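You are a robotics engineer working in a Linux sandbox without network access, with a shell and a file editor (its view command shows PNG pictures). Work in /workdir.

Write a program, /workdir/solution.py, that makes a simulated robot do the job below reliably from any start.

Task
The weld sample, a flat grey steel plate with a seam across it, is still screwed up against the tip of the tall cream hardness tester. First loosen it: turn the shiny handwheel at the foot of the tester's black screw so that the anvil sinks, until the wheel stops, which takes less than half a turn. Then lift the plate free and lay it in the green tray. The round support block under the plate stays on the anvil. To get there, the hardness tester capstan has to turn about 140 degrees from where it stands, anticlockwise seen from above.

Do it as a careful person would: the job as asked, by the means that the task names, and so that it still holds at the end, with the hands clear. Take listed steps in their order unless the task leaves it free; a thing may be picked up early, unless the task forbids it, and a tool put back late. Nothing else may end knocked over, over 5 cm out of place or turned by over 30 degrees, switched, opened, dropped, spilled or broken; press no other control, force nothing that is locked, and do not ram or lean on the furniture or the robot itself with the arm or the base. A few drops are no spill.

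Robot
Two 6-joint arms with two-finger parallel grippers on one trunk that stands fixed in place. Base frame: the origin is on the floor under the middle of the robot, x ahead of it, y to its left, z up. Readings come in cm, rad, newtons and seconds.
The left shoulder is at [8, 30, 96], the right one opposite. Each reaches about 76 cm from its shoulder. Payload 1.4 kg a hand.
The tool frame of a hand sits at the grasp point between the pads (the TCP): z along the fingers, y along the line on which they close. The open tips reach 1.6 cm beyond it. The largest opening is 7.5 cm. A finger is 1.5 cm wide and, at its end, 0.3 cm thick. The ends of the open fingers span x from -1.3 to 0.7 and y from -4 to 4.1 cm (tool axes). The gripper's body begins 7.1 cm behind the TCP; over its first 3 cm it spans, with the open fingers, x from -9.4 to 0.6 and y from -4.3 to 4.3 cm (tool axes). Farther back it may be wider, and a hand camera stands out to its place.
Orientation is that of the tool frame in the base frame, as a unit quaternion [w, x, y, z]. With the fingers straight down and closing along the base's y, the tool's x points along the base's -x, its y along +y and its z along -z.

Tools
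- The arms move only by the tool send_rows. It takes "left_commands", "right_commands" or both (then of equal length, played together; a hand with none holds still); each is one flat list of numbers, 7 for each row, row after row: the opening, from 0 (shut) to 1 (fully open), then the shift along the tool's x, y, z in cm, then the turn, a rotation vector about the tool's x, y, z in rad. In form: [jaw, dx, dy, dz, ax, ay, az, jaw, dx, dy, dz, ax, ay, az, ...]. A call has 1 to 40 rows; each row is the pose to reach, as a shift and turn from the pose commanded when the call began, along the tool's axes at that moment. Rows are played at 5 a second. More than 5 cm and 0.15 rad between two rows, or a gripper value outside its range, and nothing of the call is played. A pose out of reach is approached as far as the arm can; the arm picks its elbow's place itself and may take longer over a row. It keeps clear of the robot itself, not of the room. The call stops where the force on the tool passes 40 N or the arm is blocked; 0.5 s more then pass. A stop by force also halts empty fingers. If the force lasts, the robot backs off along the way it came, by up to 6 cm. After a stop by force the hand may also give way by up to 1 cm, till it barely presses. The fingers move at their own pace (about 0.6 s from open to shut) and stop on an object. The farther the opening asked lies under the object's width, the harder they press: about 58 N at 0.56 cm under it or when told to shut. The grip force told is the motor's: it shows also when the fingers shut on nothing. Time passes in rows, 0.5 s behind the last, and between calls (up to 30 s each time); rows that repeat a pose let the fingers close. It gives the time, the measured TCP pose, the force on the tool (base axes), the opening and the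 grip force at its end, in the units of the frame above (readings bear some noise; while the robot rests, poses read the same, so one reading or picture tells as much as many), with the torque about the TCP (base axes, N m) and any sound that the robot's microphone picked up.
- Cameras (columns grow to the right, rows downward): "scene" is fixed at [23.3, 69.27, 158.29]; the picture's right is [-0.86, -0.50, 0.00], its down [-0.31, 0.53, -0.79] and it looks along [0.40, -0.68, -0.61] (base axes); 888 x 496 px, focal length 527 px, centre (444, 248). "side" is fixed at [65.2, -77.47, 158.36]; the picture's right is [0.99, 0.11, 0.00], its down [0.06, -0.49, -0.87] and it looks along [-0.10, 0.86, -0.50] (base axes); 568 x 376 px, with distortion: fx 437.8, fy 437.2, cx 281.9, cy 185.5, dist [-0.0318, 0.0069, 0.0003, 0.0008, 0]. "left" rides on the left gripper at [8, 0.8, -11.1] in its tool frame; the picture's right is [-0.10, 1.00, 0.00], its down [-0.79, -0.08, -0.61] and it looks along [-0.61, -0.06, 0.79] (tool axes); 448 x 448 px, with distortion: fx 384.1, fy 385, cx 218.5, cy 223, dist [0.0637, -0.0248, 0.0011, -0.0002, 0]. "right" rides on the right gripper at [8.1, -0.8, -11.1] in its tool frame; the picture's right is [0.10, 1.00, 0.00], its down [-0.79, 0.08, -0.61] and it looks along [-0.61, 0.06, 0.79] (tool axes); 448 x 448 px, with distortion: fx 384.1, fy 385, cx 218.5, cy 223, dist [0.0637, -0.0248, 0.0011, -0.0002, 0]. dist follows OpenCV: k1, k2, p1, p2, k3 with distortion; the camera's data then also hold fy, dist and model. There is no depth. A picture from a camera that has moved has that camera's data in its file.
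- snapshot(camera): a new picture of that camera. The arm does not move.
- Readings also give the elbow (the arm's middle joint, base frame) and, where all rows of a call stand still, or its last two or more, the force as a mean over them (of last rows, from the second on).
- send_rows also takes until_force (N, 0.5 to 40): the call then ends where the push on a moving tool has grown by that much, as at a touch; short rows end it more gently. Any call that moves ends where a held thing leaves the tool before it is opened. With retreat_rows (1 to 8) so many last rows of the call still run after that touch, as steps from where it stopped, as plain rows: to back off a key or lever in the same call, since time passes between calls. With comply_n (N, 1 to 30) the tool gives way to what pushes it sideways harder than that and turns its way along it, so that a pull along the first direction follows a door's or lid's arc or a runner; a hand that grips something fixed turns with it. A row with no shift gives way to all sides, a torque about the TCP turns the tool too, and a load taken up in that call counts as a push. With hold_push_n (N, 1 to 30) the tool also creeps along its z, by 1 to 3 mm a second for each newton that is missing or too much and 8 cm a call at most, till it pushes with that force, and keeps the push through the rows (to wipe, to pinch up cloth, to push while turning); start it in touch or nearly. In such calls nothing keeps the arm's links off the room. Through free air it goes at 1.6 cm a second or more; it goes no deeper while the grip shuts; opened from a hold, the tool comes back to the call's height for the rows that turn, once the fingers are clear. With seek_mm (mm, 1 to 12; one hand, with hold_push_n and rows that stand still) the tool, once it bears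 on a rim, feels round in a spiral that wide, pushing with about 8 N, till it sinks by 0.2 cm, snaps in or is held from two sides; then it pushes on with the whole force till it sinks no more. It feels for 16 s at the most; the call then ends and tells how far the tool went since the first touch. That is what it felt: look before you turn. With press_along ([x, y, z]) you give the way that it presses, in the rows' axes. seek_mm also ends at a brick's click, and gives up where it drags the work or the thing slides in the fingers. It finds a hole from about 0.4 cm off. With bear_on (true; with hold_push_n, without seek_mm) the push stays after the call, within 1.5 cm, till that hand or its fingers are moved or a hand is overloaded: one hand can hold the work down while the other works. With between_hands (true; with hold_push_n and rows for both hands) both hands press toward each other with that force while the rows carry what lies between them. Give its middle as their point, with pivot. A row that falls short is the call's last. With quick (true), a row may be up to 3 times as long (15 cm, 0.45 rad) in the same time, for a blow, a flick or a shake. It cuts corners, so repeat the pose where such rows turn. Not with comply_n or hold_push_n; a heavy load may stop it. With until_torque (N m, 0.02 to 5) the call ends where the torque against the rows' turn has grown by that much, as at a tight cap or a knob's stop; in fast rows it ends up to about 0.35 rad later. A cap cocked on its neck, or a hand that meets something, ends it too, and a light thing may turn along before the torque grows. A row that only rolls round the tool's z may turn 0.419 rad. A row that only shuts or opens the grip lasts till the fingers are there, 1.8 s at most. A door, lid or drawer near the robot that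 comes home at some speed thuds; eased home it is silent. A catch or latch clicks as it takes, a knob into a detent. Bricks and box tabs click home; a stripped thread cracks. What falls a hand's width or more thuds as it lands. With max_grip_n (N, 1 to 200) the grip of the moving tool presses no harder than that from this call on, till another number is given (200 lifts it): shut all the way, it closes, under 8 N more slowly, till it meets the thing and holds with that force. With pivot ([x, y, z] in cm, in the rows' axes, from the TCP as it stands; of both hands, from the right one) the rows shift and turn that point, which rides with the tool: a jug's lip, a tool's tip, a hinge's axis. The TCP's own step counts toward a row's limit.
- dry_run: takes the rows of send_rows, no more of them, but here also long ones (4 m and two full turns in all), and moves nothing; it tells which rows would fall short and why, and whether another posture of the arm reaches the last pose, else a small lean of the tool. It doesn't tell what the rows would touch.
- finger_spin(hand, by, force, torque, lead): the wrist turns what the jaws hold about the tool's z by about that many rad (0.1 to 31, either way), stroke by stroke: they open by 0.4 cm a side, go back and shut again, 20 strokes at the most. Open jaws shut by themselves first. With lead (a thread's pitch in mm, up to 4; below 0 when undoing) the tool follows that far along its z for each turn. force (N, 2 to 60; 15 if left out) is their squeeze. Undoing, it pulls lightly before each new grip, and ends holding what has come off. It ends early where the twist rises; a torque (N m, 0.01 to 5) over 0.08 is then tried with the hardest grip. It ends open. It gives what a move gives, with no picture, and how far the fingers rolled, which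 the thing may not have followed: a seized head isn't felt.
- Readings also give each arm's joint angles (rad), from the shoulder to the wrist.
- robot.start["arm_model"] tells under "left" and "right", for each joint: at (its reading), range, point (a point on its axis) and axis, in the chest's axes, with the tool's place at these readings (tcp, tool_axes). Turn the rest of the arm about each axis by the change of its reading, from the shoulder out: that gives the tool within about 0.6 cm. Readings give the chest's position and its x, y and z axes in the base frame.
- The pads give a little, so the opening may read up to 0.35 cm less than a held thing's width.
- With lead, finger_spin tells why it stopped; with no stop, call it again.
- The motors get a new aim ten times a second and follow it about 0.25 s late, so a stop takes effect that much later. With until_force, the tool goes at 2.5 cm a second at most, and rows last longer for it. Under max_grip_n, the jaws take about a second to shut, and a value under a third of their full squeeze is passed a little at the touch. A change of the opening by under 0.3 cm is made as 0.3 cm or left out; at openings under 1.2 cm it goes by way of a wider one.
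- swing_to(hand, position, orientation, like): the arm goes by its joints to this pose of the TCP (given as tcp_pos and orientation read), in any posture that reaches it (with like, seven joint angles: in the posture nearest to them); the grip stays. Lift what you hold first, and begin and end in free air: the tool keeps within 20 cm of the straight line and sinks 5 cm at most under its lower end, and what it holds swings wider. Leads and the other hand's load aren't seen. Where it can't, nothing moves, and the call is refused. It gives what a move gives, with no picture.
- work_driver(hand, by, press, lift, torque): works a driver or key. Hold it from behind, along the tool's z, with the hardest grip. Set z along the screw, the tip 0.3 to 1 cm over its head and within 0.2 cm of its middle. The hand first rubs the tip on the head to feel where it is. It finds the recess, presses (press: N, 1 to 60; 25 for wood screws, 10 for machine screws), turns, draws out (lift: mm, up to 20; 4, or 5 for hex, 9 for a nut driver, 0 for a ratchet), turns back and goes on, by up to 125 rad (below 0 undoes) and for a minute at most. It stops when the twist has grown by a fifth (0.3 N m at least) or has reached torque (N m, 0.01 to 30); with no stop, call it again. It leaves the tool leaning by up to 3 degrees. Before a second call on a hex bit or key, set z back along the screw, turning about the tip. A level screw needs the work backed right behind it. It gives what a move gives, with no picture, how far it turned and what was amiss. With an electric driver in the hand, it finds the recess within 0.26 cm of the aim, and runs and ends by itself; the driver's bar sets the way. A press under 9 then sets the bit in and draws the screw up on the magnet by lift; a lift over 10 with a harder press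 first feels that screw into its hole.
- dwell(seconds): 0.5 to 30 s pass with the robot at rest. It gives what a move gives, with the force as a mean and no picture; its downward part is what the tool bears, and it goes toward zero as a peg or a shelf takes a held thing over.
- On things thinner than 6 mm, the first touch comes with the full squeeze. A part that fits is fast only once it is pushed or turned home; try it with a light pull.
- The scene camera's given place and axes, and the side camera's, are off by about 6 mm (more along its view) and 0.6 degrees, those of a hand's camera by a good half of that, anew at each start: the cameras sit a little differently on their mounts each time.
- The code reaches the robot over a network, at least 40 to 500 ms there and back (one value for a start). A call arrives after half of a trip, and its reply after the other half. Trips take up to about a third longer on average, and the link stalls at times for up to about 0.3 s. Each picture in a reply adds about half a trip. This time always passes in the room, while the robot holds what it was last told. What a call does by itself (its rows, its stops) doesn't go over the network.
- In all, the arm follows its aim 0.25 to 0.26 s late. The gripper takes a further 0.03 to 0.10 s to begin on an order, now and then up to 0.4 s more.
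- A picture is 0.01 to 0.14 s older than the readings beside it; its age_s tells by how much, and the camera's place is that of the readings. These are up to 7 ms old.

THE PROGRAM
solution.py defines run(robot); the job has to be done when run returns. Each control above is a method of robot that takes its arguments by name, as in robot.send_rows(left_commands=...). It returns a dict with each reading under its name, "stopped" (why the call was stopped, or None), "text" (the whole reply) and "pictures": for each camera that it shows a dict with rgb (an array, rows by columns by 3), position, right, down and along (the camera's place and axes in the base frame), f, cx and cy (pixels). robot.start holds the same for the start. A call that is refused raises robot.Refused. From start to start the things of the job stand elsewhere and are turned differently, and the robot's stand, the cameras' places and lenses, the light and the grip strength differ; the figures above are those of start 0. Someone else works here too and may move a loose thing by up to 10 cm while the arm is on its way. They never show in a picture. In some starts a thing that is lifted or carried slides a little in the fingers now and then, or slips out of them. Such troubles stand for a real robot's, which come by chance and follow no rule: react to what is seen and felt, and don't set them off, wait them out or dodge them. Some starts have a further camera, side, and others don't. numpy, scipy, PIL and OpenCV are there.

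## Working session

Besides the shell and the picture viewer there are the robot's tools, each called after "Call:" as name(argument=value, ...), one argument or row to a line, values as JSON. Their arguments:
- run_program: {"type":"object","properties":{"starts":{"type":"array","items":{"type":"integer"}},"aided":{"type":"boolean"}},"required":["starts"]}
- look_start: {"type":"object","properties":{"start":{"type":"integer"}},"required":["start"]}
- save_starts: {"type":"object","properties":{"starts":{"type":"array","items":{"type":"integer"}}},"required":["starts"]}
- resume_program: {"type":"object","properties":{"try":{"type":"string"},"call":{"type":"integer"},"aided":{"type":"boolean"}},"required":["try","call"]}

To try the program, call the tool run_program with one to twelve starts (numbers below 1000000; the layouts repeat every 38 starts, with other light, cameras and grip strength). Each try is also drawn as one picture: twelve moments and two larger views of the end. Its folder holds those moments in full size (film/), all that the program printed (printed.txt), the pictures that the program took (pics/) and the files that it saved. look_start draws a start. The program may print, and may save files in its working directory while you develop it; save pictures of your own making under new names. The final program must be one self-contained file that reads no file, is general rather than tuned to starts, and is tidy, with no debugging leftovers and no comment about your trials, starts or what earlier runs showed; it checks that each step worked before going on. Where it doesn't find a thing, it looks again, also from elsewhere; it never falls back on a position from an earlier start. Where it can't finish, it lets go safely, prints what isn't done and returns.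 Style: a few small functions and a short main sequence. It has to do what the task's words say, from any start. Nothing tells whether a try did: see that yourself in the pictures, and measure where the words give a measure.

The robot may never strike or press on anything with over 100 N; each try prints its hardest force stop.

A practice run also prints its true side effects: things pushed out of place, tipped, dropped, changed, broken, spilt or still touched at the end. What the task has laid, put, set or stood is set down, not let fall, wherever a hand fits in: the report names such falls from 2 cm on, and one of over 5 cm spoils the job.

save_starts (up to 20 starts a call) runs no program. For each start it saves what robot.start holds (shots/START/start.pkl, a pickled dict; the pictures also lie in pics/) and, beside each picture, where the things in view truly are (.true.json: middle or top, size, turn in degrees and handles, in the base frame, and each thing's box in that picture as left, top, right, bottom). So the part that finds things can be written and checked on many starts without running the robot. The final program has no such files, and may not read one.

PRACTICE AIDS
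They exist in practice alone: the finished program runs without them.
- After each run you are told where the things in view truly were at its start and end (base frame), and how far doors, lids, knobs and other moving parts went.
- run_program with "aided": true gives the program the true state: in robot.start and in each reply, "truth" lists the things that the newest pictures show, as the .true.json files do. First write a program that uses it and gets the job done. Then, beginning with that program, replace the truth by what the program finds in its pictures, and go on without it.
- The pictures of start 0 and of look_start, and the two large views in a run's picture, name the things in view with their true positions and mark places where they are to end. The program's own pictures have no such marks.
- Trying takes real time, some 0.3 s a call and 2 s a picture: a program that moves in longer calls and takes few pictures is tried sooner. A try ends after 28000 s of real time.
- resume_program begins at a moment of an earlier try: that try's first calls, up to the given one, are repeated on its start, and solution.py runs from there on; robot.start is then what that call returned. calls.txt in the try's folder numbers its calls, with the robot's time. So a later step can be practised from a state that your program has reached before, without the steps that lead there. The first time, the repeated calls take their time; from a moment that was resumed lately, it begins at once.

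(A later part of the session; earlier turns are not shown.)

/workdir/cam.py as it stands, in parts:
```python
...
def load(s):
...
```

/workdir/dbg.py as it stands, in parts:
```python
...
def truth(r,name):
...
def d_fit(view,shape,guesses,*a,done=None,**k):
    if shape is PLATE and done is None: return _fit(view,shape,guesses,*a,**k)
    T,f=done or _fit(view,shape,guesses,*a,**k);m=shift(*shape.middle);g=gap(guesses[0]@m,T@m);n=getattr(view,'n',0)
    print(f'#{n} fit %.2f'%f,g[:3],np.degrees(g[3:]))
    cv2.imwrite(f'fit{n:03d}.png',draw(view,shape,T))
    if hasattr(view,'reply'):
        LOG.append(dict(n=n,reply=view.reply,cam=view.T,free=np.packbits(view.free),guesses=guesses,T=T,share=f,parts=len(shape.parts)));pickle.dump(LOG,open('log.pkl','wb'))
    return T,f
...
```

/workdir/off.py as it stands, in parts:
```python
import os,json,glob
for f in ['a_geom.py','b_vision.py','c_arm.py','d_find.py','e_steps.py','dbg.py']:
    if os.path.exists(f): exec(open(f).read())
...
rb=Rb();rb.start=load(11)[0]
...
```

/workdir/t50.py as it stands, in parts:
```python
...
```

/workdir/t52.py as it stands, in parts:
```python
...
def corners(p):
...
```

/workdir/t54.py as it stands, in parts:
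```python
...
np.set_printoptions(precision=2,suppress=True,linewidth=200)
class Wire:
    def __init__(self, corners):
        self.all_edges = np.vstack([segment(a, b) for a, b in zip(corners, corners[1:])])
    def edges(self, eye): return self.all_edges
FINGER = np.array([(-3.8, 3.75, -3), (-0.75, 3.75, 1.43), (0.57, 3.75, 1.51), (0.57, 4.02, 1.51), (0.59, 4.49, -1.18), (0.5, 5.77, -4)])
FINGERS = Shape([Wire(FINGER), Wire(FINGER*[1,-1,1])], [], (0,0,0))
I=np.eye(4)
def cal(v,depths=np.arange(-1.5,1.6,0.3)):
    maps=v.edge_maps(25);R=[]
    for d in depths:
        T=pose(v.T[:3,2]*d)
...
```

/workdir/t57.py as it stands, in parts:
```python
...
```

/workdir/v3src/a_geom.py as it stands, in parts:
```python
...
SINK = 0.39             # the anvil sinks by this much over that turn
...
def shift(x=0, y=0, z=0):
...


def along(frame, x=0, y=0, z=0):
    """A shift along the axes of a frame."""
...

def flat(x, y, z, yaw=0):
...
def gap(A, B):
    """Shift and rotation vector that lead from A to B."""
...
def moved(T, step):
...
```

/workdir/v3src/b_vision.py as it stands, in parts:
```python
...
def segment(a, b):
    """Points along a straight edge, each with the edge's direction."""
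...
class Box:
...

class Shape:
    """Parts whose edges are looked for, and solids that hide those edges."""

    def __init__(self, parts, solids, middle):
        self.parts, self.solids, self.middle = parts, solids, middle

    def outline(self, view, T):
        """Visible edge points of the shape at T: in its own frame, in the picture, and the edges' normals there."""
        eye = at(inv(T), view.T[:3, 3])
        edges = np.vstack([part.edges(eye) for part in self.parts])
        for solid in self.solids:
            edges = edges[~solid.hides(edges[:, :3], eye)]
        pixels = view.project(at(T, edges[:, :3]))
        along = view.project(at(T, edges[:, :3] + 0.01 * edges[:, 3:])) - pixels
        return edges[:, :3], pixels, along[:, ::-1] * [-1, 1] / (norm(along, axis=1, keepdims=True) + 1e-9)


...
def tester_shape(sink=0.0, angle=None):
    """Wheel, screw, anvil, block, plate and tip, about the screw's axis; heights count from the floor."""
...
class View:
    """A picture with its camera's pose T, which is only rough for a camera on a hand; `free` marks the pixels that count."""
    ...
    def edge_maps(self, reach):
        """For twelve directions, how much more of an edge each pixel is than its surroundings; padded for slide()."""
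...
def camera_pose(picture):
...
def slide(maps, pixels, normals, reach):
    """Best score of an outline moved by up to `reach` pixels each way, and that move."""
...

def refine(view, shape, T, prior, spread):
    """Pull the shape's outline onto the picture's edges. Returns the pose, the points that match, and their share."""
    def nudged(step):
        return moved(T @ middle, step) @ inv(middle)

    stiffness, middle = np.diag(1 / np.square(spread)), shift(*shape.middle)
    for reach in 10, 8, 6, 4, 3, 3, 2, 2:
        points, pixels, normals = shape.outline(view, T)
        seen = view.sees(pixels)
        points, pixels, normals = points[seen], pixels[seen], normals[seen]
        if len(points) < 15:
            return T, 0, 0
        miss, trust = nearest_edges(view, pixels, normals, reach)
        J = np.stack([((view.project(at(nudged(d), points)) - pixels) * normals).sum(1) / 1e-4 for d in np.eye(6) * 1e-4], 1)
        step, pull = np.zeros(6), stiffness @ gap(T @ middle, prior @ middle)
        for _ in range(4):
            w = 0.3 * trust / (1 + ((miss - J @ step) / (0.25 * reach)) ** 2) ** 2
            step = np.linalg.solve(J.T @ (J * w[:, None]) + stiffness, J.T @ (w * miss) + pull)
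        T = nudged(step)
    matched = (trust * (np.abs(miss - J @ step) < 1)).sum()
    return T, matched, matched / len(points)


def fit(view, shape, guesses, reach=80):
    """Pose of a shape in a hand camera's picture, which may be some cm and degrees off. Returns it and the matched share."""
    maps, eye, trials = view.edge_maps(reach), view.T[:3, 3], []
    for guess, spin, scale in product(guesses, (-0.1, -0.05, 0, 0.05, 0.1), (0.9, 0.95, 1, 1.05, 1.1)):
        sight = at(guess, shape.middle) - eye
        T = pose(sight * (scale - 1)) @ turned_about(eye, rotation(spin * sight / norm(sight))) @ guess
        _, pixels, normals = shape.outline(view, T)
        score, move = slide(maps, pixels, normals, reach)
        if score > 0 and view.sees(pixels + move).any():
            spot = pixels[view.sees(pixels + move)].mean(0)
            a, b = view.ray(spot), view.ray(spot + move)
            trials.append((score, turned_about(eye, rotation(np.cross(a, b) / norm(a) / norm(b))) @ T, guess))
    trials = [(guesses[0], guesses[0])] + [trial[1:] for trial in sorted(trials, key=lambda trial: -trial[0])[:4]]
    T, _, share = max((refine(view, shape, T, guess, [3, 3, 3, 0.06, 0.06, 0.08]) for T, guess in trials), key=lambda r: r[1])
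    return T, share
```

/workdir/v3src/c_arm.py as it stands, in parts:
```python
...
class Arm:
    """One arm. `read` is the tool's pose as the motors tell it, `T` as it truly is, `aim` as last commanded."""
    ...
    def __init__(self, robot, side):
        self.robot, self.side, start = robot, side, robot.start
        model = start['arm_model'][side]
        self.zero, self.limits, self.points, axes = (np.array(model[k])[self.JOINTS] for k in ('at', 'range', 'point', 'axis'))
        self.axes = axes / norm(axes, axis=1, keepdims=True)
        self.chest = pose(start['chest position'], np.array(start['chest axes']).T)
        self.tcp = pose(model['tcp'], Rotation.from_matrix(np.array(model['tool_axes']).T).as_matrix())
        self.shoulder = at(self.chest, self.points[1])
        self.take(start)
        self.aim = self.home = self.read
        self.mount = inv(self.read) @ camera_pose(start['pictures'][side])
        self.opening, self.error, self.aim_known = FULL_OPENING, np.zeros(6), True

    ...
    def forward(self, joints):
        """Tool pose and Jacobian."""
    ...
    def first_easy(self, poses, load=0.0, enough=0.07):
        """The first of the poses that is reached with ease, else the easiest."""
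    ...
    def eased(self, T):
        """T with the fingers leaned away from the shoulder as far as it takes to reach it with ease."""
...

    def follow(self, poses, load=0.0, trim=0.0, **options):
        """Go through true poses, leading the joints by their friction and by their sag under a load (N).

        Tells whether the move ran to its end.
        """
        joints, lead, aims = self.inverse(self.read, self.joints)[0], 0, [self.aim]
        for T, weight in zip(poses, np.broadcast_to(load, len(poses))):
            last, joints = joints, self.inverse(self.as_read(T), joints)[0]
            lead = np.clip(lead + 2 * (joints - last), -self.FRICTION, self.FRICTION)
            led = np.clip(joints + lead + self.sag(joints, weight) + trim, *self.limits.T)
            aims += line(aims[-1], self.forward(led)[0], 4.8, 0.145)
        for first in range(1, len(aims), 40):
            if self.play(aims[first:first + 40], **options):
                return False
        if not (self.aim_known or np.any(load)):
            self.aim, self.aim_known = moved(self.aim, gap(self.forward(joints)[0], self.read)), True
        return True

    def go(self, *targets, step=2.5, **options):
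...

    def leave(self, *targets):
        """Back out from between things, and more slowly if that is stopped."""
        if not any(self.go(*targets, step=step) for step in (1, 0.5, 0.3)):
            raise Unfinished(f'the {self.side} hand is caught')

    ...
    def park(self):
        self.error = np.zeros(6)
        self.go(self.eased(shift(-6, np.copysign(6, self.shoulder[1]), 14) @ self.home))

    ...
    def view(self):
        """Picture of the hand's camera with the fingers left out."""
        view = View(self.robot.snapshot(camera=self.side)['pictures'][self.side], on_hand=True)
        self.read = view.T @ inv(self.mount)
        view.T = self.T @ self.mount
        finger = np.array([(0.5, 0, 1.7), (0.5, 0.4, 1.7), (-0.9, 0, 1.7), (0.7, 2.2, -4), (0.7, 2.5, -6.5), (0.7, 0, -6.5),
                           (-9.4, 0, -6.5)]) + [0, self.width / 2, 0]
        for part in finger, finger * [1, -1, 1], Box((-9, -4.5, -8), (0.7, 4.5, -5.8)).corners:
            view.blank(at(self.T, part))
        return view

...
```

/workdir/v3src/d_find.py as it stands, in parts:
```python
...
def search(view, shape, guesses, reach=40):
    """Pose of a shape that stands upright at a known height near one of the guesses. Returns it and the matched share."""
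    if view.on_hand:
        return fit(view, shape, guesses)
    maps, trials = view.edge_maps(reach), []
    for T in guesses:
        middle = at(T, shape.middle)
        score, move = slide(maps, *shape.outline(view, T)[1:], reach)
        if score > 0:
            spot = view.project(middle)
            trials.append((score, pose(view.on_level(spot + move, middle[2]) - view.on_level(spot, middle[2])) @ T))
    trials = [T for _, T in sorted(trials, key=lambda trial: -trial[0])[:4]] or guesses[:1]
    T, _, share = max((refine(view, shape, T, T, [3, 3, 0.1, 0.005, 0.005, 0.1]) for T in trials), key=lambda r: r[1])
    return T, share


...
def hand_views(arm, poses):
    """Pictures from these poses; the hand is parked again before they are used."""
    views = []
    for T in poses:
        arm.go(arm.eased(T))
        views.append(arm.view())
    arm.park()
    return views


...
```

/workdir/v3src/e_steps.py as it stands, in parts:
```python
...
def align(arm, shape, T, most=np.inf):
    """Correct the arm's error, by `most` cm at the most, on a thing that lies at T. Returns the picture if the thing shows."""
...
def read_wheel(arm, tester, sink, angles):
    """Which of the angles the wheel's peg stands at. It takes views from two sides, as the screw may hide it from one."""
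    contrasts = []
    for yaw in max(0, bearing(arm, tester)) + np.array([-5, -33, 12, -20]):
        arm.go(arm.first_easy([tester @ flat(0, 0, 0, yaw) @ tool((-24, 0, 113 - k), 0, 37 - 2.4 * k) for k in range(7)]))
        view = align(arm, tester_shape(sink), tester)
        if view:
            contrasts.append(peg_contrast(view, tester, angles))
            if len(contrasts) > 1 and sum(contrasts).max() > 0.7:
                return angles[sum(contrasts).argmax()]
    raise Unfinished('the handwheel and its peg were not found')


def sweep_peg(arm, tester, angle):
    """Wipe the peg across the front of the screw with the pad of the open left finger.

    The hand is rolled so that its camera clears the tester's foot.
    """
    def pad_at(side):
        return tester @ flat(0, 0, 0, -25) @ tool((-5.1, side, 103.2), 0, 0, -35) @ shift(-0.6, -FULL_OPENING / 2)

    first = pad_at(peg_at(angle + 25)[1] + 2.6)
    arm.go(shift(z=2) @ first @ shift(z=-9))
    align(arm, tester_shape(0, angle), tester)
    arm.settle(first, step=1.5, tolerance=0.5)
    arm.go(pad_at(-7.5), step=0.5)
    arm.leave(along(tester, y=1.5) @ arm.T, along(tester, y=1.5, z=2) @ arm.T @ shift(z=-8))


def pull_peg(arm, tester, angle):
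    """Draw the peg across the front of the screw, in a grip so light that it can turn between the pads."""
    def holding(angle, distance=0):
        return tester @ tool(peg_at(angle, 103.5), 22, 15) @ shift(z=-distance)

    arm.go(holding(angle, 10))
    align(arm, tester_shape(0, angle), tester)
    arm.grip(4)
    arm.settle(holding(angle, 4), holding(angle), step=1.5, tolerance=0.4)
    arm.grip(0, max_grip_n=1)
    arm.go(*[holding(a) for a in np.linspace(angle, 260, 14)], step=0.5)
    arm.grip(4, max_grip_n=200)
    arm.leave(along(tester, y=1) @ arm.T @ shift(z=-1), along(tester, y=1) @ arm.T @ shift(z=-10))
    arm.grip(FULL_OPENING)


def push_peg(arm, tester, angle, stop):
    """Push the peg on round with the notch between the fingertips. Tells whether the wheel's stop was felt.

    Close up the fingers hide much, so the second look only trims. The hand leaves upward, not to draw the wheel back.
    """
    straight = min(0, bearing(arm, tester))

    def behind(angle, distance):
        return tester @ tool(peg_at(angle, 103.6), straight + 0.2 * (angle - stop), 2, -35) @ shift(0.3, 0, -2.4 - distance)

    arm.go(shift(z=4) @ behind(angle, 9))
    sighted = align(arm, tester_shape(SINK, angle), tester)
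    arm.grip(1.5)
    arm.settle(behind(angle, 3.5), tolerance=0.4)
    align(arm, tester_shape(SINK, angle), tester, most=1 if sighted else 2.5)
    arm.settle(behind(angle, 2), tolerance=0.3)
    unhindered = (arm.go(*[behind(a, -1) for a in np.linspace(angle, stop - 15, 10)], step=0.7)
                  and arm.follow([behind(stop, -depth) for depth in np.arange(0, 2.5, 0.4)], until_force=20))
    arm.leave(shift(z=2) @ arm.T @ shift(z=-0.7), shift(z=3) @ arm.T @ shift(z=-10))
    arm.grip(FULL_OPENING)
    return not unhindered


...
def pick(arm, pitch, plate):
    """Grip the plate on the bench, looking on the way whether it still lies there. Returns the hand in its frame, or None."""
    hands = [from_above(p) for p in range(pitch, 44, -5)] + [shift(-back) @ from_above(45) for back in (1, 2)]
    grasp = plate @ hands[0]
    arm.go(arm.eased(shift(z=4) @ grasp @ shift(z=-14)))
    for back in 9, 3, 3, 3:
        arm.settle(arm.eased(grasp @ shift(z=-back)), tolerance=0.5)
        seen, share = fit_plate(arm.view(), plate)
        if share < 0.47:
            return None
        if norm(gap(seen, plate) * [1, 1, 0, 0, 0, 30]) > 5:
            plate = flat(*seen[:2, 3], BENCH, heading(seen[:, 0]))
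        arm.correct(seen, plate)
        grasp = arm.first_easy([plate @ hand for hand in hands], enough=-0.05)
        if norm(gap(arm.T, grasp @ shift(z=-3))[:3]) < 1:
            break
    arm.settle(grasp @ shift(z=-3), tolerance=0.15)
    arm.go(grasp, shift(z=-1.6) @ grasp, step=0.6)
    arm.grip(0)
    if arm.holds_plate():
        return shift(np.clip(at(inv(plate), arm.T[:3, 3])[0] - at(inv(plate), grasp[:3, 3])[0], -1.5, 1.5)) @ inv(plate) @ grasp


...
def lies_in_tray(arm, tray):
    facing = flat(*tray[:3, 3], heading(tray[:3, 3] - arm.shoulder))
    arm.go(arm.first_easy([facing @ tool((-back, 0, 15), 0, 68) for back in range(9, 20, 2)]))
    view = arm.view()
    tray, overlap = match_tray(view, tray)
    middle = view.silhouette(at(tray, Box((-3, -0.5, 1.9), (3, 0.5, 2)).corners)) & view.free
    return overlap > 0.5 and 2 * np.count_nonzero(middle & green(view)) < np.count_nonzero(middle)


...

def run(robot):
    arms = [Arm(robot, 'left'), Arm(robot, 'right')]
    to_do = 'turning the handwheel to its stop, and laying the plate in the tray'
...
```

```bash
cd /workdir && cat >> t57.py <<'EOF'
nearest_edges=_ne
src=open('b_vision.py').read();src=src[src.index('def refine'):src.index('def fit(')]
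src=src.replace("        T = nudged(step)\n","        T = nudged(step);print(reach,step,w.sum(),np.diag(J.T @ (J * w[:, None])),np.diag(stiffness),pull)\n")
exec(src);refine(v,FINGERS,T,I,[.3,.3,.3,.007,.007,.007])
EOF
python3 t57.py | tail -8
```

```text
10 [ 0.    0.01 -0.04 -0.   -0.   -0.  ] 16.806126736633416 [  5111.06  11161.02    889.07  66810.8   24784.71 147663.93] [   11.11    11.11    11.11 20408.16 20408.16 20408.16] [-4.28 -1.53  9.23  0.    0.    0.  ]
8 [0. 0. 0. 0. 0. 0.] 16.33744729535617 [  5031.37  10927.56    862.56  65295.43  24374.74 143895.58] [   11.11    11.11    11.11 20408.16 20408.16 20408.16] [-4.33 -1.68  9.67 13.39 52.98 10.39]
6 [-0.   -0.    0.01 -0.    0.    0.  ] 15.431139941575683 [  4843.86  10333.82    801.93  61875.56  23481.83 135632.72] [   11.11    11.11    11.11 20408.16 20408.16 20408.16] [-4.34 -1.69  9.65 13.   49.57  7.98]
4 [-0.   -0.    0.03 -0.    0.    0.  ] 13.577406899515065 [  4477.89   9127.6     669.39  55169.4   22064.33 121688.62] [   11.11    11.11    11.11 20408.16 20408.16 20408.16] [-4.32 -1.69  9.53 15.01 39.47  2.41]
3 [-0.01 -0.    0.04 -0.    0.    0.  ] 11.453151594710622 [  4207.86   7662.86    546.    50852.76  22439.1  111608.4 ] [   11.11    11.11    11.11 20408.16 20408.16 20408.16] [-4.26 -1.68  9.25 17.15 24.99 -7.16]
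3 [-0.   -0.    0.01  0.    0.   -0.  ] 10.914463343969183 [  4155.39   7196.45    516.91  48848.81  21913.09 107170.37] [   11.11    11.11    11.11 20408.16 20408.16 20408.16] [ -4.17  -1.68   8.83  21.8   14.   -20.92]
2 [-0.12 -0.06  0.38  0.    0.   -0.  ] 4.197877285063891 [ 2473.39  2448.9    260.15 31212.71 14690.87 49933.92] [   11.11    11.11    11.11 20408.16 20408.16 20408.16] [ -4.13  -1.66   8.74  20.83  10.38 -20.42]
2 [-0.13 -0.04  0.44 -0.   -0.    0.  ] 3.0803097031578943 [ 1739.58  1666.58   176.94 20452.7   8526.22 31385.36] [   11.11    11.11    11.11 20408.16 20408.16 20408.16] [ -2.81  -1.04   4.48 -44.97 -18.51  22.53]
```

```bash
cd /workdir && sed -i 's/\[.3,.3,.3,.007,.007,.007\]/[2,2,2,.007,.007,.007]/' t54.py && python3 t54.py
```

```text
0.25430209636688234
0.72 left 14 [0.09 0.27 1.06] 44.61207640966897
0.74 left 9 [-0.39  0.22 -0.32] 45.25530664617384
0.75 right 5 [ 0.14 -0.19  0.97] 46.6862206309683
0.79 left 60 [0.06 0.04 0.11] 49.0
0.80 right 17 [-0.43 -0.18 -0.31] 47.76835478675395
0.81 left 2 [-0.04 -0.23 -0.01] 49.98188080354523
0.81 right 11 [ 0.19 -0.27  0.38] 50.201522602235116
0.81 right 15 [-0.43 -0.25  0.14] 49.473502525041525
0.82 right 14 [0.29 0.04 0.07] 51.07868799111961
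0.83 right 1 [ 0.15  0.21 -0.3 ] 50.67725309526803
0.84 right 0 [ 0.03 -0.22  0.77] 51.77851012045453
0.84 right 12 [ 0.06 -0.17  0.03] 51.88454949849461
0.84 left 24 [-0.27  0.11 -0.01] 52.0
0.85 right 18 [ 0.36 -0.08 -0.46] 51.6675456013962
[0.72 0.74 0.75 0.79 0.8  0.81 0.81 0.81 0.82 0.83 0.84 0.84 0.84 0.85 0.85 0.85 0.85 0.86 0.86 0.86 0.86 0.86 0.87 0.87 0.87 0.88 0.88 0.88 0.89 0.89 0.89 0.89 0.89 0.89 0.89 0.9  0.9  0.9  0.9
 0.91 0.91 0.92 0.92 0.92 0.92 0.93 0.93 0.93 0.94 0.94 0.94 0.94 0.94 0.95 0.95 0.95 0.95 0.97 0.98 0.98]
[-0.   -0.02  0.04] [0.23 0.23 0.45]
```

```bash
cd /workdir && python3 - <<'EOF'
import re
def sub(f,a,b):
    s=open(f).read();assert s.count(a)==1,(f,a,s.count(a));open(f,'w').write(s.replace(a,b))
sub('b_vision.py','''class Shape:
''','''class Wire:
    def __init__(self, corners):
        self.all_edges = np.vstack([segment(a, b) for a, b in zip(corners, corners[1:])])

    def edges(self, eye):
        return self.all_edges


class Shape:
''') if 'class Shape:' in open('b_vision.py').read() else None
EOF
grep -n "^class \|^def \|^[A-Z]* = " a_geom.py b_vision.py | head -60
```

```text
a_geom.py:18:BENCH = 86.0            # height of the bench top
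a_geom.py:19:TURN = 140              # turn of the wheel down to its stop
a_geom.py:20:SINK = 0.39             # the anvil sinks by this much over that turn
a_geom.py:27:class Unfinished(Exception):
a_geom.py:33:def rotation(vector):
a_geom.py:37:def rotvec(R):
a_geom.py:41:def pose(p=(0, 0, 0), R=np.eye(3)):
a_geom.py:47:def shift(x=0, y=0, z=0):
a_geom.py:51:def along(frame, x=0, y=0, z=0):
a_geom.py:56:def flat(x, y, z, yaw=0):
a_geom.py:60:def tool(p, yaw, pitch, roll=0):
a_geom.py:65:def heading(vector):
a_geom.py:69:def at(T, points):
a_geom.py:73:def gap(A, B):
a_geom.py:78:def moved(T, step):
a_geom.py:82:def turned_about(point, R):
a_geom.py:86:def line(A, B, step=2.5, turn=0.1):
b_vision.py:5:def segment(a, b):
b_vision.py:12:class Box:
b_vision.py:28:class Cylinder:
b_vision.py:50:class Wire:
b_vision.py:58:class Shape:
b_vision.py:75:def peg_at(angle, z=0):
b_vision.py:79:def peg_shape(angle, bottom=100.8):
b_vision.py:83:def tester_shape(sink=0.0, angle=None):
b_vision.py:93:SLAB = Box((-5.5, -3, 0), (5.5, 3, 1.6))
b_vision.py:94:PLATE = Shape([SLAB], [SLAB], (0, 0, 0.8))
b_vision.py:95:TRAY = Shape([Box((-7.9, -5.9, 0.1), (7.9, 5.9, 5.9)), Box((-7.45, -5.45, 0.4), (7.45, 5.45, 5.9))],
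b_vision.py:103:class View:
b_vision.py:167:def camera_pose(picture):
b_vision.py:172:def slide(maps, pixels, normals, reach):
b_vision.py:183:def nearest_edges(view, pixels, normals, reach):
b_vision.py:195:def refine(view, shape, T, prior, spread):
b_vision.py:218:def fit(view, shape, guesses, reach=80):
```

```bash
cd /workdir && cat > t58.py <<'EOF'
exec(open('off.py').read())
np.set_printoptions(precision=1,suppress=True,linewidth=200)
import sys
_r=refine;RES=[]
def refine(*k):
    r=_r(*k);RES.append(r);return r
out=[]
for f in sorted(glob.glob('runs/0[34]*/log.pkl'))[int(sys.argv[1])::2]:
    for e in pickle.load(open(f,'rb')):
        if e['parts']<7: continue
        t=truth(e['reply'],'hardness tester capstan')
        if t is None and e['parts']==8: continue
        ang=270-t['now'] if t else 270
        side=list(e['reply']['pictures'])[0];v=View(e['reply']['pictures'][side],True);v.T=e['cam'];v.free=np.unpackbits(e['free']).reshape(448,448)
        sh=tester_shape(SINK*(ang>135),ang if e['parts']==8 else None);RES.clear();fit(v,sh,e['guesses'])
        out.append((f,e['n'],e['cam'],e['guesses'][0],list(RES)))
pickle.dump(out,open(f'v/fits{sys.argv[1]}.pkl','wb'))
EOF
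ls runs | grep -c '^0[34]'; (OMP_NUM_THREADS=1 timeout 560 python3 t58.py 0 & OMP_NUM_THREADS=1 timeout 560 python3 t58.py 1; wait); ls -la v/fits*
```

```text
51
-rw-r--r-- 1 agent agent 275696 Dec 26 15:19 v/fits0.pkl
-rw-r--r-- 1 agent agent 266429 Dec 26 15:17 v/fits1.pkl
```

```bash
cd /workdir && cat > t59.py <<'EOF'
exec(open('off.py').read())
np.set_printoptions(precision=1,suppress=True,linewidth=200)
D=pickle.load(open('v/fits0.pkl','rb'))+pickle.load(open('v/fits1.pkl','rb'));print(len(D));m=shift(0,0,112)
def hand(cam,G,T): return gap(cam,G@inv(T)@cam)[:3]
S=[]
for f,n,cam,G,R in D:
    a=max(R,key=lambda r:r[1]);b=max(R,key=lambda r:r[1]*r[2]);S.append((a[2],norm(hand(cam,G,a[0])),a[1]))
    if norm(gap(a[0]@m,b[0]@m)[:3])>.4: print(f[5:-8],n,'count',hand(cam,G,a[0]),'%.0f %.2f'%a[1:],' prod',hand(cam,G,b[0]),'%.0f %.2f'%b[1:])
S=np.array(S);print(np.percentile(S[:,0],[0,1,5,25,50])*100)
for f,n,cam,G,R in D:
    b=max(R,key=lambda r:r[1]*r[2])
    if b[2]<.5: print('low',f[5:-8],n,hand(cam,G,b[0]),'%.0f %.2f'%b[1:],'cam z %.0f'%cam[2,3])
EOF
python3 t59.py
```

```text
452
030_start50 25 count [-1.2  1.1 -0.1] 75 0.51  prod [ 0.2  0.4 -0.6] 72 0.56
037_start86 34 count [-0.3 -1.   0.2] 87 0.68  prod [ 0.6 -0.9 -0.3] 87 0.72
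038_start81 22 count [-1.8  1.3  1.1] 90 0.41  prod [ 0.  -0.9  0.4] 74 0.56
041_start22 13 count [-3.3 -1.9 -0.9] 90 0.39  prod [ 0.6 -0.2 -0.1] 80 0.66
041_start22 24 count [1.1 0.8 0.6] 245 0.57  prod [1.5 0.1 0.8] 244 0.57
041_start22 26 count [ 0.8 -1.4 -1.1] 192 0.54  prod [ 0.9 -1.2 -0.1] 188 0.56
041_start22 29 count [-0.4  0.3 -0.2] 76 0.54  prod [-0.1 -0.7 -0.1] 75 0.55
043_start250 28 count [ 2.2 -0.3  1.4] 83 0.36  prod [ 3.4 -0.7  1.3] 77 0.42
043_start51 6 count [-0.5  0.2  0.1] 261 0.59  prod [-1.2  0.4 -0.8] 261 0.60
043_start61 22 count [-1.7  0.3  0.2] 71 0.47  prod [ 0.1 -0.5  0.2] 69 0.53
030_start39 19 count [0.1 0.2 0.2] 171 0.47  prod [ 1.1  0.1 -0. ] 167 0.49
030_start39 22 count [-0.1  1.4  0.2] 66 0.38  prod [-0.1  1.1  0.3] 65 0.47
030_start39 32 count [0.7 0.8 1.1] 244 0.49  prod [1.  0.6 0.7] 240 0.50
030_start52 35 count [-0.1 -0.3 -0.3] 88 0.69  prod [ 0.7 -0.2 -0.8] 85 0.73
030_start54 17 count [-0.   0.2  2. ] 287 0.53  prod [-0.4  0.9 -0.1] 279 0.57
030_start56 37 count [-0.5 -1.3 -1. ] 78 0.58  prod [ 0.4 -1.3 -1.4] 78 0.64
037_start76 22 count [-0.9  0.3  0.4] 73 0.43  prod [-0.8  0.7 -0.1] 68 0.47
037_start79 15 count [ 1.1  0.1 -0.3] 273 0.57  prod [ 0.1 -0.3 -0.7] 273 0.58
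037_start83 31 count [-1.3  1.  -0.5] 304 0.61  prod [-0.7  0.5  0.3] 300 0.63
037_start87 22 count [-1.1 -0.2 -0.1] 71 0.46  prod [-0.3  0.1  0.2] 71 0.47
038_start41 22 count [-1.2 -0.2 -0.5] 82 0.58  prod [ 0.2  0.5 -0.4] 79 0.61
038_start91 19 count [-0.1 -1.   0.4] 138 0.44  prod [ 1.1 -0.9  0.7] 134 0.46
041_start60 8 count [ 0.4  1.3 -0.3] 223 0.53  prod [ 0.6  0.8 -0.1] 223 0.53
042_start136 33 count [-2.  -0.2 -0.9] 83 0.40  prod [-0.1 -0.  -0.1] 72 0.57
042_start98 33 count [-3.4 -1.6 -0.9] 95 0.35  prod [ 0.3 -0.  -0.2] 77 0.59
042_start98 57 count [-0.2 -0.5  1.2] 314 0.62  prod [-1.  -0.7  0.8] 311 0.63
043_start212 6 count [-0.7  3.2  0.4] 312 0.62  prod [-0.3  2.6  0.8] 306 0.64
043_start212 8 count [ 0.  -1.7  0. ] 306 0.65  prod [ 0.3 -2.6  0.2] 303 0.66
043_start212 35 count [-1.6 -0.2 -0.5] 303 0.61  prod [-0.3  1.3  0.3] 303 0.63
043_start52 35 count [-0.1 -0.6 -0.5] 81 0.65  prod [ 0.4 -0.5 -0.3] 81 0.65
043_start52 59 count [-1.5  0.4  0.6] 50 0.38  prod [0.1 0.5 0.1] 49 0.40
043_start62 46 count [-0.8 -0.1  0.4] 83 0.62  prod [ 0.  -0.1  0. ] 82 0.63
[27.  35.9 45.3 53.  57.2]
low 030_start0 22 [-0.3  1.  -0.3] 67 0.48 cam z 97
low 030_start50 8 [-0.7 -1.1  0.8] 232 0.49 cam z 107
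low 030_start50 20 [-1.3 -1.2  1. ] 212 0.46 cam z 107
low 030_start55 17 [-0.3 -0.7 -0.4] 211 0.45 cam z 107
low 030_start55 22 [-0.5  0.5  0.9] 88 0.48 cam z 97
low 037_start50 21 [-0.2 -0.  -0.3] 174 0.48 cam z 101
low 037_start50 33 [ 0.1 -2.4  0.4] 203 0.47 cam z 113
low 037_start50 35 [0.2 0.9 0.1] 221 0.47 cam z 109
low 037_start50 50 [-1.3 -0.7  0.2] 218 0.46 cam z 107
low 037_start50 65 [-1.5 -1.3  0. ] 238 0.50 cam z 109
low 037_start78 15 [-0.3 -0.5 -0.7] 227 0.48 cam z 113
low 038_start39 10 [ 1.3  0.2 -0. ] 116 0.50 cam z 101
low 038_start39 18 [0.8 0.6 0.2] 220 0.47 cam z 113
low 038_start39 20 [ 0.6 -0.5  0.3] 167 0.47 cam z 101
low 038_start46 10 [ 1.3 -0.5 -0.6] 114 0.48 cam z 100
low 038_start90 17 [-0.4 -0.4 -0.3] 235 0.49 cam z 107
low 038_start90 19 [ 1.   0.7 -0.3] 161 0.49 cam z 101
low 038_start90 22 [-0.4  0.4  1.1] 91 0.48 cam z 97
low 042_start0 3 [-41.1 -28.2  -1.3] 181 0.38 cam z 101
low 042_start4 7 [-38.2 -65.2  -0. ] 137 0.45 cam z 101
low 042_start4 10 [-51.6  -9.5   0.2] 153 0.32 cam z 101
low 042_start4 12 [-40.3   1.5   0.3] 164 0.36 cam z 101
low 043_start174 6 [ 1.5  2.3 -0.1] 234 0.48 cam z 113
low 043_start174 26 [0.2 0.4 0.5] 161 0.48 cam z 109
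low 043_start174 65 [-0.2  0.1 -1.7] 36 0.32 cam z 105
low 043_start174 67 [-1.9 -0.8 -1.2] 49 0.27 cam z 103
low 043_start174 69 [ 0.7  2.8 -1.2] 42 0.37 cam z 103
low 043_start174 71 [-0.8  0.6 -1.3] 58 0.39 cam z 103
low 043_start250 28 [ 3.4 -0.7  1.3] 77 0.42 cam z 98
low 043_start51 8 [ 0.6 -1.  -0.1] 236 0.50 cam z 108
low 043_start51 10 [-0.   0.3  0.1] 119 0.50 cam z 101
low 043_start51 17 [ 1.5 -0.7  0.8] 215 0.45 cam z 107
low 043_start51 19 [-0.1  0.8 -0. ] 153 0.49 cam z 101
low 043_start61 10 [ 0.1 -1.1  0.1] 131 0.47 cam z 101
low 030_start39 10 [ 0.6  0.6 -0.5] 115 0.50 cam z 101
low 030_start39 17 [0.9 0.6 0.2] 231 0.49 cam z 113
low 030_start39 19 [ 1.1  0.1 -0. ] 167 0.49 cam z 101
low 030_start39 22 [-0.1  1.1  0.3] 65 0.47 cam z 97
low 030_start54 10 [ 1.4  0.3 -0. ] 103 0.50 cam z 101
low 030_start56 19 [0.9 1.9 0.2] 219 0.47 cam z 112
low 030_start56 24 [-0.6  0.2  0.3] 64 0.45 cam z 97
low 037_start76 17 [-0.3 -2.5  0.8] 224 0.46 cam z 110
low 037_start76 22 [-0.8  0.7 -0.1] 68 0.47 cam z 97
low 037_start87 17 [-1.3 -0.4  0.2] 236 0.50 cam z 113
low 037_start87 22 [-0.3  0.1  0.2] 71 0.47 cam z 97
low 038_start41 17 [0.2 0.9 0.6] 227 0.47 cam z 110
low 038_start50 18 [ 1.4  0.3 -0.2] 228 0.47 cam z 113
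low 038_start88 19 [-0.1  0.3 -0.1] 161 0.48 cam z 101
low 038_start91 17 [-0.1  0.6 -0. ] 214 0.46 cam z 109
low 038_start91 19 [ 1.1 -0.9  0.7] 134 0.46 cam z 101
low 041_start60 14 [-3.3 -0.4 -1.3] 107 0.45 cam z 100
low 042_start136 49 [0.1 0.  0.3] 194 0.46 cam z 101
low 042_start136 68 [-1.1  0.8 -0.1] 86 0.48 cam z 98
low 042_start136 96 [-2.5 -2.5  0.6] 45 0.42 cam z 109
low 043_start52 56 [ 0.7  0.2 -0. ] 55 0.46 cam z 109
low 043_start52 59 [0.1 0.5 0.1] 49 0.40 cam z 109
low 043_start52 75 [ 0.4  0.5 -0.2] 59 0.48 cam z 109
low 043_start52 77 [-0.8 -0.4  0.4] 52 0.43 cam z 109
```

```bash
cd /workdir && python3 - <<'EOF'
def sub(f,a,b):
    s=open(f).read();assert s.count(a)==1,(f,a,s.count(a));open(f,'w').write(s.replace(a,b))
sub('b_vision.py','''    T, _, share = max((refine(view, shape, T, guess, [3, 3, 3, 0.06, 0.06, 0.08]) for T, guess in trials), key=lambda r: r[1])
    return T, share
''','''    return best_fit(refine(view, shape, T, guess, [3, 3, 3, 0.06, 0.06, 0.08]) for T, guess in trials)


def true_mount(picture, mount):
    """A hand's camera sits some mm off its given place on the tool; the open fingers in its picture show by how much."""
    view = View(picture)
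    view.T, maps, trials = mount, view.edge_maps(25), []
    for depth in np.arange(-1.5, 1.6, 0.5):
        _, move = slide(maps, *FINGERS.outline(view, along(mount, z=depth))[1:], 25)
        trials.append(along(mount, *(12.5 * move / view.focal), depth))
    T, share = best_fit(refine(view, FINGERS, T, np.eye(4), [2, 2, 2, 0.007, 0.007, 0.007]) for T in trials)
    return inv(T) @ mount if share > 0.6 else mount
''')
sub('b_vision.py','''def fit(view, shape''','''def best_fit(refined):
    T, _, share = max(refined, key=lambda result: result[1] * result[2])
    return T, share


def fit(view, shape''')
sub('b_vision.py','''SLAB = Box(''','''FINGER = np.array([(-3.8, 3.75, -3), (-0.75, 3.75, 1.43), (0.57, 3.75, 1.51), (0.57, 4.02, 1.51), (0.59, 4.49, -1.18),
                   (0.5, 5.77, -4)])
FINGERS = Shape([Wire(FINGER), Wire(FINGER * [1, -1, 1])], [], (0, 0, 0))
SLAB = Box(''')
sub('d_find.py','''    T, _, share = max((refine(view, shape, T, T, [3, 3, 0.1, 0.005, 0.005, 0.1]) for T in trials), key=lambda r: r[1])
    return T, share
''','''    return best_fit(refine(view, shape, T, T, [3, 3, 0.1, 0.005, 0.005, 0.1]) for T in trials)
''')
sub('c_arm.py','''        self.mount = inv(self.read) @ camera_pose(start['pictures'][side])
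''','''        self.given_mount = inv(self.read) @ camera_pose(start['pictures'][side])
        self.mount = true_mount(start['pictures'][side], self.given_mount)
''')
sub('c_arm.py','self.read = view.T @ inv(self.mount)','self.read = view.T @ inv(self.given_mount)')
EOF
cat > t60.py <<'EOF'
exec(open('off.py').read())
np.set_printoptions(precision=1,suppress=True,linewidth=200)
D=pickle.load(open('v/fits0.pkl','rb'))+pickle.load(open('v/fits1.pkl','rb'))
def hand(cam,G,T): return gap(cam,G@inv(T)@cam)[:3]
import collections;H=collections.defaultdict(list)
for f,n,cam,G,R in D:
    b=max(R,key=lambda r:r[1]*r[2])
    if b[2]>.42 and norm(hand(cam,G,b[0]))<20:
        look=np.degrees(np.arcsin(cam[2,2]));H[(int(cam[2,3]//4*4),int(look//20*20))].append(norm(hand(cam,G,b[0])))
for k in sorted(H): print(k,len(H[k]),np.sort(H[k])[::-1][:14],np.median(H[k]).round(1))
np.set_printoptions(precision=2)
for s in range(12):
    rb.start=load(s)[0];print(s,[gap(A.given_mount,A.mount)[:3] for A in (Arm(rb,'left'),Arm(rb,'right'))])
EOF
python3 t60.py; python3 t50.py 2>&1 | head -8
```

```text
(96, 20) 43 [3.5 3.  2.8 1.9 1.9 1.8 1.7 1.7 1.5 1.5 1.4 1.3 1.2 1.1] 0.9
(100, -20) 1 [5.6] 5.6
(100, 0) 2 [1.7 1.2] 1.4
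(100, 20) 78 [3.5 3.  2.1 2.  2.  1.9 1.9 1.7 1.7 1.6 1.5 1.5 1.5 1.5] 1.0
(104, 0) 26 [2.  1.9 1.8 1.8 1.7 1.7 1.6 1.6 1.5 1.5 1.5 1.5 1.4 1.4] 1.4
(104, 40) 5 [1.6 1.  0.4 0.4 0.4] 0.4
(108, 0) 62 [3.5 2.8 2.8 2.6 2.6 2.5 2.4 2.3 2.3 2.2 2.1 2.  1.9 1.8] 1.3
(108, 40) 72 [3.7 3.6 3.6 3.2 2.2 2.2 2.  2.  1.8 1.7 1.7 1.5 1.5 1.4] 0.8
(112, 0) 147 [3.8 3.7 3.6 3.5 3.2 3.2 3.2 3.1 3.1 3.  3.  2.9 2.9 2.8] 1.6
0 [array([-0.17, -0.27, -0.3 ]), array([ 0.29, -0.06, -0.74])]
1 [array([-0.46, -0.17,  0.26]), array([-0.04, -0.13,  0.36])]
2 [array([-0.2 ,  0.01, -0.14]), array([-0.02,  0.05,  0.13])]
3 [array([ 0.17, -0.02, -0.25]), array([-0.21,  0.15,  0.12])]
4 [array([-0.12,  0.02,  0.25]), array([-0.24,  0.17,  0.38])]
5 [array([-0.15, -0.27,  0.23]), array([ 0.44, -0.19, -0.87])]
6 [array([ 0.32,  0.17, -0.13]), array([ 0.3 , -0.13,  0.26])]
7 [array([-0.22,  0.18,  0.49]), array([-0.1 , -0.03, -0.26])]
8 [array([ 0.14, -0.05,  0.26]), array([ 0.14,  0.78, -0.06])]
9 [array([-0.06,  0.39,  0.39]), array([ 0.36, -0.34, -0.35])]
10 [array([-0.05, -0.32, -0.07]), array([0.1 , 0.27, 0.06])]
11 [array([ 0.24, -0.08, -0.63]), array([ 0.  , -0.19, -0.46])]
start [0. 0. 0.] -> [-0.47 -0.3  -0.09] [ 0.51 -0.11 -2.05] 124 0.54
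start [-0.18 -0.35 -0.09] -> [-0.17 -0.47 -0.09] [ 0.56 -0.15 -3.48] 128 0.55
start [-0.25 -0.54 -0.2 ] -> [-0.07 -0.49 -0.07] [ 1.04 -0.33 -0.03] 115 0.49
start [ 2.65 -1.65 -0.55] -> [ 2.58 -1.72 -0.26] [ 1.47  0.7  -2.41] 119 0.43
start [ 2.59 -1.7  -0.48] -> [ 2.88 -1.89 -0.27] [ 1.49  0.71 -1.26] 125 0.45
start [-75.13  37.26  -1.13] -> [-75.21  37.28  -1.04] [-0.   -0.01 45.  ] 19 0.33
start [-75.44  37.88  -0.69] -> [-75.5   37.92  -0.61] [-0.03 -0.02 45.  ] 30 0.52
start [-75.76  37.65  -0.32] -> [-75.9   37.61   0.3 ] [ 0.    0.03 44.97] 55 0.89
```

```bash
cd /workdir && python3 - <<'EOF'
def sub(f,a,b):
    s=open(f).read();assert s.count(a)==1,(f,a,s.count(a));open(f,'w').write(s.replace(a,b))
sub('c_arm.py','''    def follow(self, poses, load=0.0, trim=0.0, **options):
        """Go through true poses, leading the joints by their friction and by their sag under a load (N).

        Tells whether the move ran to its end.
        """''','''    def follow(self, poses, load=0.0, trim=0.0, free=False, **options):
        """Go through true poses, leading the joints by their friction and by their sag under a load (N).

        Tells whether the move ran to its end. If that end is `free` of any touch, a miss there shows a misjudged aim.
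        """''')
sub('c_arm.py','''        if not (self.aim_known or np.any(load)):
            self.aim, self.aim_known = moved(self.aim, gap(self.forward(joints)[0], self.read)), True
''','''        miss = gap(self.forward(joints)[0], self.read)
        if free and (norm(miss[:3]) > 2 or not self.aim_known):
            self.aim, self.aim_known = moved(self.aim, miss), True
''')
sub('c_arm.py','''    def leave(self, *targets):''','''    def fly(self, *targets, **options):
        return self.go(*targets, free=True, **options)

    def leave(self, *targets):''')
sub('c_arm.py','if not any(self.go(*targets, step=step)','if not any(self.fly(*targets, step=step)')
sub('c_arm.py','self.go(self.eased(shift(-6,','self.fly(self.eased(shift(-6,')
sub('d_find.py','arm.go(arm.eased(T))','arm.fly(arm.eased(T))')
sub('e_steps.py','arm.go(arm.first_easy([tester @ flat(0, 0, 0, yaw)','arm.fly(arm.first_easy([tester @ flat(0, 0, 0, yaw)')
sub('e_steps.py','''    arm.go(shift(z=2) @ first @ shift(z=-9))
    align(arm, tester_shape(0, angle), tester)''','''    arm.fly(shift(z=2) @ first @ shift(z=-9))
    align(arm, tester_shape(0, angle), tester, most=2.5)''')
sub('e_steps.py','''    arm.go(holding(angle, 10))
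    align(arm, tester_shape(0, angle), tester)''','''    arm.fly(holding(angle, 10))
    align(arm, tester_shape(0, angle), tester, most=2.5)''')
sub('e_steps.py','''    arm.go(shift(z=4) @ behind(angle, 9))
    sighted = align(arm, tester_shape(SINK, angle), tester)''','''    arm.fly(shift(z=4) @ behind(angle, 9))
    sighted = align(arm, tester_shape(SINK, angle), tester, most=2.5)''')
sub('e_steps.py','arm.go(arm.eased(shift(z=4) @ grasp @ shift(z=-14)))','arm.fly(arm.eased(shift(z=4) @ grasp @ shift(z=-14)))')
sub('e_steps.py','arm.go(arm.first_easy([facing @','arm.fly(arm.first_easy([facing @')
EOF
# distribution of misses in long unloaded moves
cat runs/04[23]*/printed.txt runs/038*/printed.txt | grep -E '^#[0-9]+ [lr][0-9]+ ' | grep -v load | grep -v STOP | python3 -c "
import sys,re,numpy as np
o=[]
for l in sys.stdin:
    m=re.search(r' e \[([^\]]*)\]',l);n=int(re.match(r'#\d+ [lr](\d+)',l).group(1))
    e=np.linalg.norm([float(x) for x in m.group(1).split()]);o.append((e,n,l[:130]))
e=np.array([x[0] for x in o]);print(len(e),np.percentile(e,[50,75,90,95,99]))
for x in sorted(o)[::-1][:40]: print('%.1f'%x[0],x[2].strip())
"
grep -n "fit_plate\|def d_fit" dbg.py | head; sed -i 's/    if shape is PLATE and done is None: return/    if shape is PLATE and done is None: return/' dbg.py
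```

```text
719 [ 0.36055513  0.54772256  1.39172046  3.8411646  17.59064942]
38.6 #72 r20 [ 72.2 -34.2 102.6] [-25.  30.  15.] e [38.6  1.8  0.1] lag 39.2 F [-4.  3.  4.] w 7.51 sl 0.00
24.3 #68 r14 [ 74.3 -33.3 105.4] [-21.  27.  19.] e [22.1  6.5 -7.6] lag 24.7 F [-2.  3.  4.] w 7.48 sl 0.01
22.9 #64 r11 [ 74.8 -33.3 107.5] [-20.  23.  21.] e [22.2 -0.6 -5.5] lag 23.7 F [-5.  2.  4.] w 7.48 sl 0.04
22.0 #70 r13 [ 74.3 -33.3 105.8] [-21.  26.  19.] e [19.7 -6.5 -7.2] lag 22.9 F [-6.  3.  4.] w 7.51 sl 0.02
20.9 #66 r13 [ 74.3 -33.3 105.4] [-21.  27.  19.] e [ 16.8 -11.1  -5.6] lag 21.6 F [-5.  3.  2.] w 7.48 sl 0.04
19.6 #40 r6 [ 51.3 -44.  104.1] [-41.   5. 116.] e [-19.   -4.9   0.7] lag 19.1 F [-3. -1.  1.] w 1.5 sl 2.26
19.0 #41 r7 [ 53.7 -46.  104.8] [-43.   2. 115.] e [-18.4  -4.6   1.4] lag 18.9 F [-3.  0.  4.] w 1.5 sl 2.15
17.9 #35 r17 [ 62.1 -40.9 118.3] [-53.  15.  54.] e [-6.  -8.1 14.8] lag 18.5 F [-9. -1. -6.] w 1.5 sl 0.84
16.2 #36 r21 [ 62.6 -36.2 118.3] [-54.  19.  34.] e [-5.5 -3.4 14.8] lag 22.4 F [5. 0. 1.] w 1.5 sl 0.04
15.0 #37 r17 [ 62.2 -33.5 117.3] [-52.  21.  32.] e [-5.9 -0.7 13.8] lag 26.1 F [-0. -0.  1.] w 1.5 sl 0.04
13.8 #38 r17 [ 62.5 -31.  115.9] [-49.  23.  29.] e [-5.7  1.8 12.4] lag 31.8 F [-3. -1. -1.] w 1.5 sl 0.07
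10.9 #62 r19 [ 74.2 -33.8 106.4] [-22.  26.  19.] e [ 8.6 -3.4 -5.8] lag 11.5 F [-2.  2.  5.] w 1.46 sl 0.06
10.5 #42 r31 [ 53.9 -45.8 105. ] [-43.   1. 118.] e [ 7.4 -6.7 -3.2] lag 10.8 F [-2. -1. -2.] w 1.5 sl 2.15
10.5 #44 r26 [ 60.2 -39.4 110.4] [-10.  34.   2.] e [ 7.6 -6.7 -2.6] lag 10.4 F [ 2. -1.  2.] w 7.45 sl 0.84
10.3 #46 r9 [ 65.2 -28.7 108. ] [-37.  28.   4.] e [ 7.7 -6.5 -2. ] lag 10.5 F [-12.  -5.  -5.] w 7.45 sl 0.47
10.1 #59 r9 [ 61.5 -26.  100.1] [-40.  35. -27.] e [-6.6  6.8 -3.4] lag 7.6 F [ 1. -1.  1.] w 1.5 sl 0.78
9.1 #18 r32 [ 73.  -31.5 102.6] [-7. 18.  2.] e [ 1.3  9.  -0.9] lag 0.6 F [ 4. 10.  2.] w 1.36 sl 0.67
8.8 #54 r8 [ 61.3 -25.9 100.2] [-42.  33. -29.] e [-5.9  5.6 -3.4] lag 8.0 F [-2. -2. -0.] w 1.5 sl 0.80
8.2 #58 r9 [ 62.2 -27.3 102. ] [-40.  35. -12.] e [-5.9  5.5 -1.5] lag 5.6 F [ 2.  0. -2.] w 1.5 sl 0.73
7.8 #61 r7 [ 73.6 -33.8 104.4] [-23.  29.  18.] e [1.5 7.6 1. ] lag 7.5 F [-2.  2.  3.] w 1.46 sl 0.06
7.6 #31 r10 [ 60.4 -28.4 102.8] [-62.  28. -16.] e [-6.9  3.2 -0.7] lag 4.7 F [-10.  -5.  -4.] w 1.5 sl 0.29
7.4 #48 r11 [ 69.3 -31.8 105.3] [-39.  28.   1.] e [ 5.1 -4.8 -2.4] lag 8.2 F [-3. -0. -2.] w 7.45 sl 0.13
7.0 #53 r9 [ 62.2 -26.9 102.8] [-41.  32. -12.] e [-5.1  4.7 -0.8] lag 6.9 F [2. 0. 0.] w 1.5 sl 0.78
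6.9 #32 r8 [ 61.5 -27.9 102.9] [-59.  30. -12.] e [-5.8  3.7 -0.6] lag 7.6 F [ 6.  2. -0.] w 1.5 sl 0.08
6.8 #33 r12 [ 62.1 -28.1 106.3] [-56.  29.  -4.] e [-5.2  3.4  2.7] lag 16.2 F [-5.  0. -0.] w 1.5 sl 0.06
6.0 #60 r34 [ 72.1 -33.7 105.2] [-24.  31.  18.] e [1.8 5.4 1.8] lag 5.5 F [ 4. -1. -2.] w 1.5 sl 0.05
5.8 #51 r12 [ 70.7 -31.9 108.2] [-32.  27.  13.] e [ 3.4 -0.4  4.7] lag 5.9 F [-1.  0. -1.] w 1.5 sl 0.07
5.8 #21 r10 [ 64.2 -36.  105.8] [-21.  15.   2.] e [-0.1 -5.8  0.1] lag 6.1 F [5. 1. 0.] w 3.98 sl 1.24
5.4 #25 r9 [ 59.3 -27.2 109.9] [-53.  29.  -3.] e [ 1.8 -5.  -1.1] lag 5.6 F [-0. -2. -1.] w 7.48 sl 0.05
5.2 #57 r13 [ 64.4 -29.5 105. ] [-39.  35.  -4.] e [-3.7  3.3  1.5] lag 5.2 F [8. 2. 4.] w 1.5 sl 0.42
4.9 #27 r9 [ 59.8 -27.  109.8] [-53.  29.  -1.] e [-4.4  0.   2.1] lag 5.5 F [ 2.  0. -0.] w 7.48 sl 0.05
4.4 #30 r12 [ 63.3 -29.7 104.2] [-54.  29.   0.] e [-3.9  1.9  0.6] lag 4.9 F [-1.  1. -0.] w 1.5 sl 0.52
4.2 #52 r13 [ 64.4 -28.9 104.9] [-41.  34.  -5.] e [-2.9  2.7  1.4] lag 6.1 F [6. 2. 3.] w 1.5 sl 0.41
4.0 #35 l25 [ 68.1   1.2 105.2] [-19.   0. -34.] e [ 1.9  3.4 -0.7] lag 4.3 F [ 6.  3. -1.] w 7.49 sl 1.10
3.9 #12 l25 [ 72.2  16.9 105.3] [-19.   0. -33.] e [ 1.5  3.6 -0.5] lag 4.4 F [10.  3. -1.] w 7.5 sl 1.00
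3.9 #23 r7 [ 51.6 -36.5 113. ] [-27.  34.  -4.] e [-0.9 -3.8  0. ] lag 3.7 F [-1. -0. -4.] w 7.48 sl 1.01
3.8 #12 l25 [ 66.7   1.1 105.3] [-19.   0. -34.] e [ 1.7  3.4 -0.5] lag 4.2 F [ 6.  3. -2.] w 7.5 sl 1.03
3.8 #13 r3 [ 73.9 -31.2 100.9] [-29.  19.  -2.] e [-2.7  0.6 -2.6] lag 3.1 F [-8.  8. -1.] w 4.05 sl 0.16
3.7 #56 r12 [ 71.2 -33.1 105.5] [-30.  31.  13.] e [ 3.1 -0.3  2. ] lag 3.4 F [-1.  0. -0.] w 1.5 sl 0.05
3.7 #13 l26 [ 67.    3.9 105.5] [-18.   0. -34.] e [ 1.6  3.3 -0.4] lag 4.1 F [ 1.  5. -1.] w 7.5 sl 1.10
46:_fp=fit_plate
47:def fit_plate(view,guess,*a):
50:def d_fit(view,shape,guesses,*a,done=None,**k):
```

```bash
cd /workdir && python3 - <<'EOF'
s=open('dbg.py').read()
s=s.replace("def run(robot):\n    robot=Spy","_tm=true_mount\ndef true_mount(p,m):\n    r=_tm(p,m);print('mount',(10*gap(m,r)[:3]).round());return r\ndef run(robot):\n    robot=Spy")
open('dbg.py','w').write(s)
EOF
./build.sh dbg.py noside.py && python3 -c "import solution" && awk 'length>130' a_geom.py b_vision.py c_arm.py d_find.py e_steps.py
```

```text
(no output)
```

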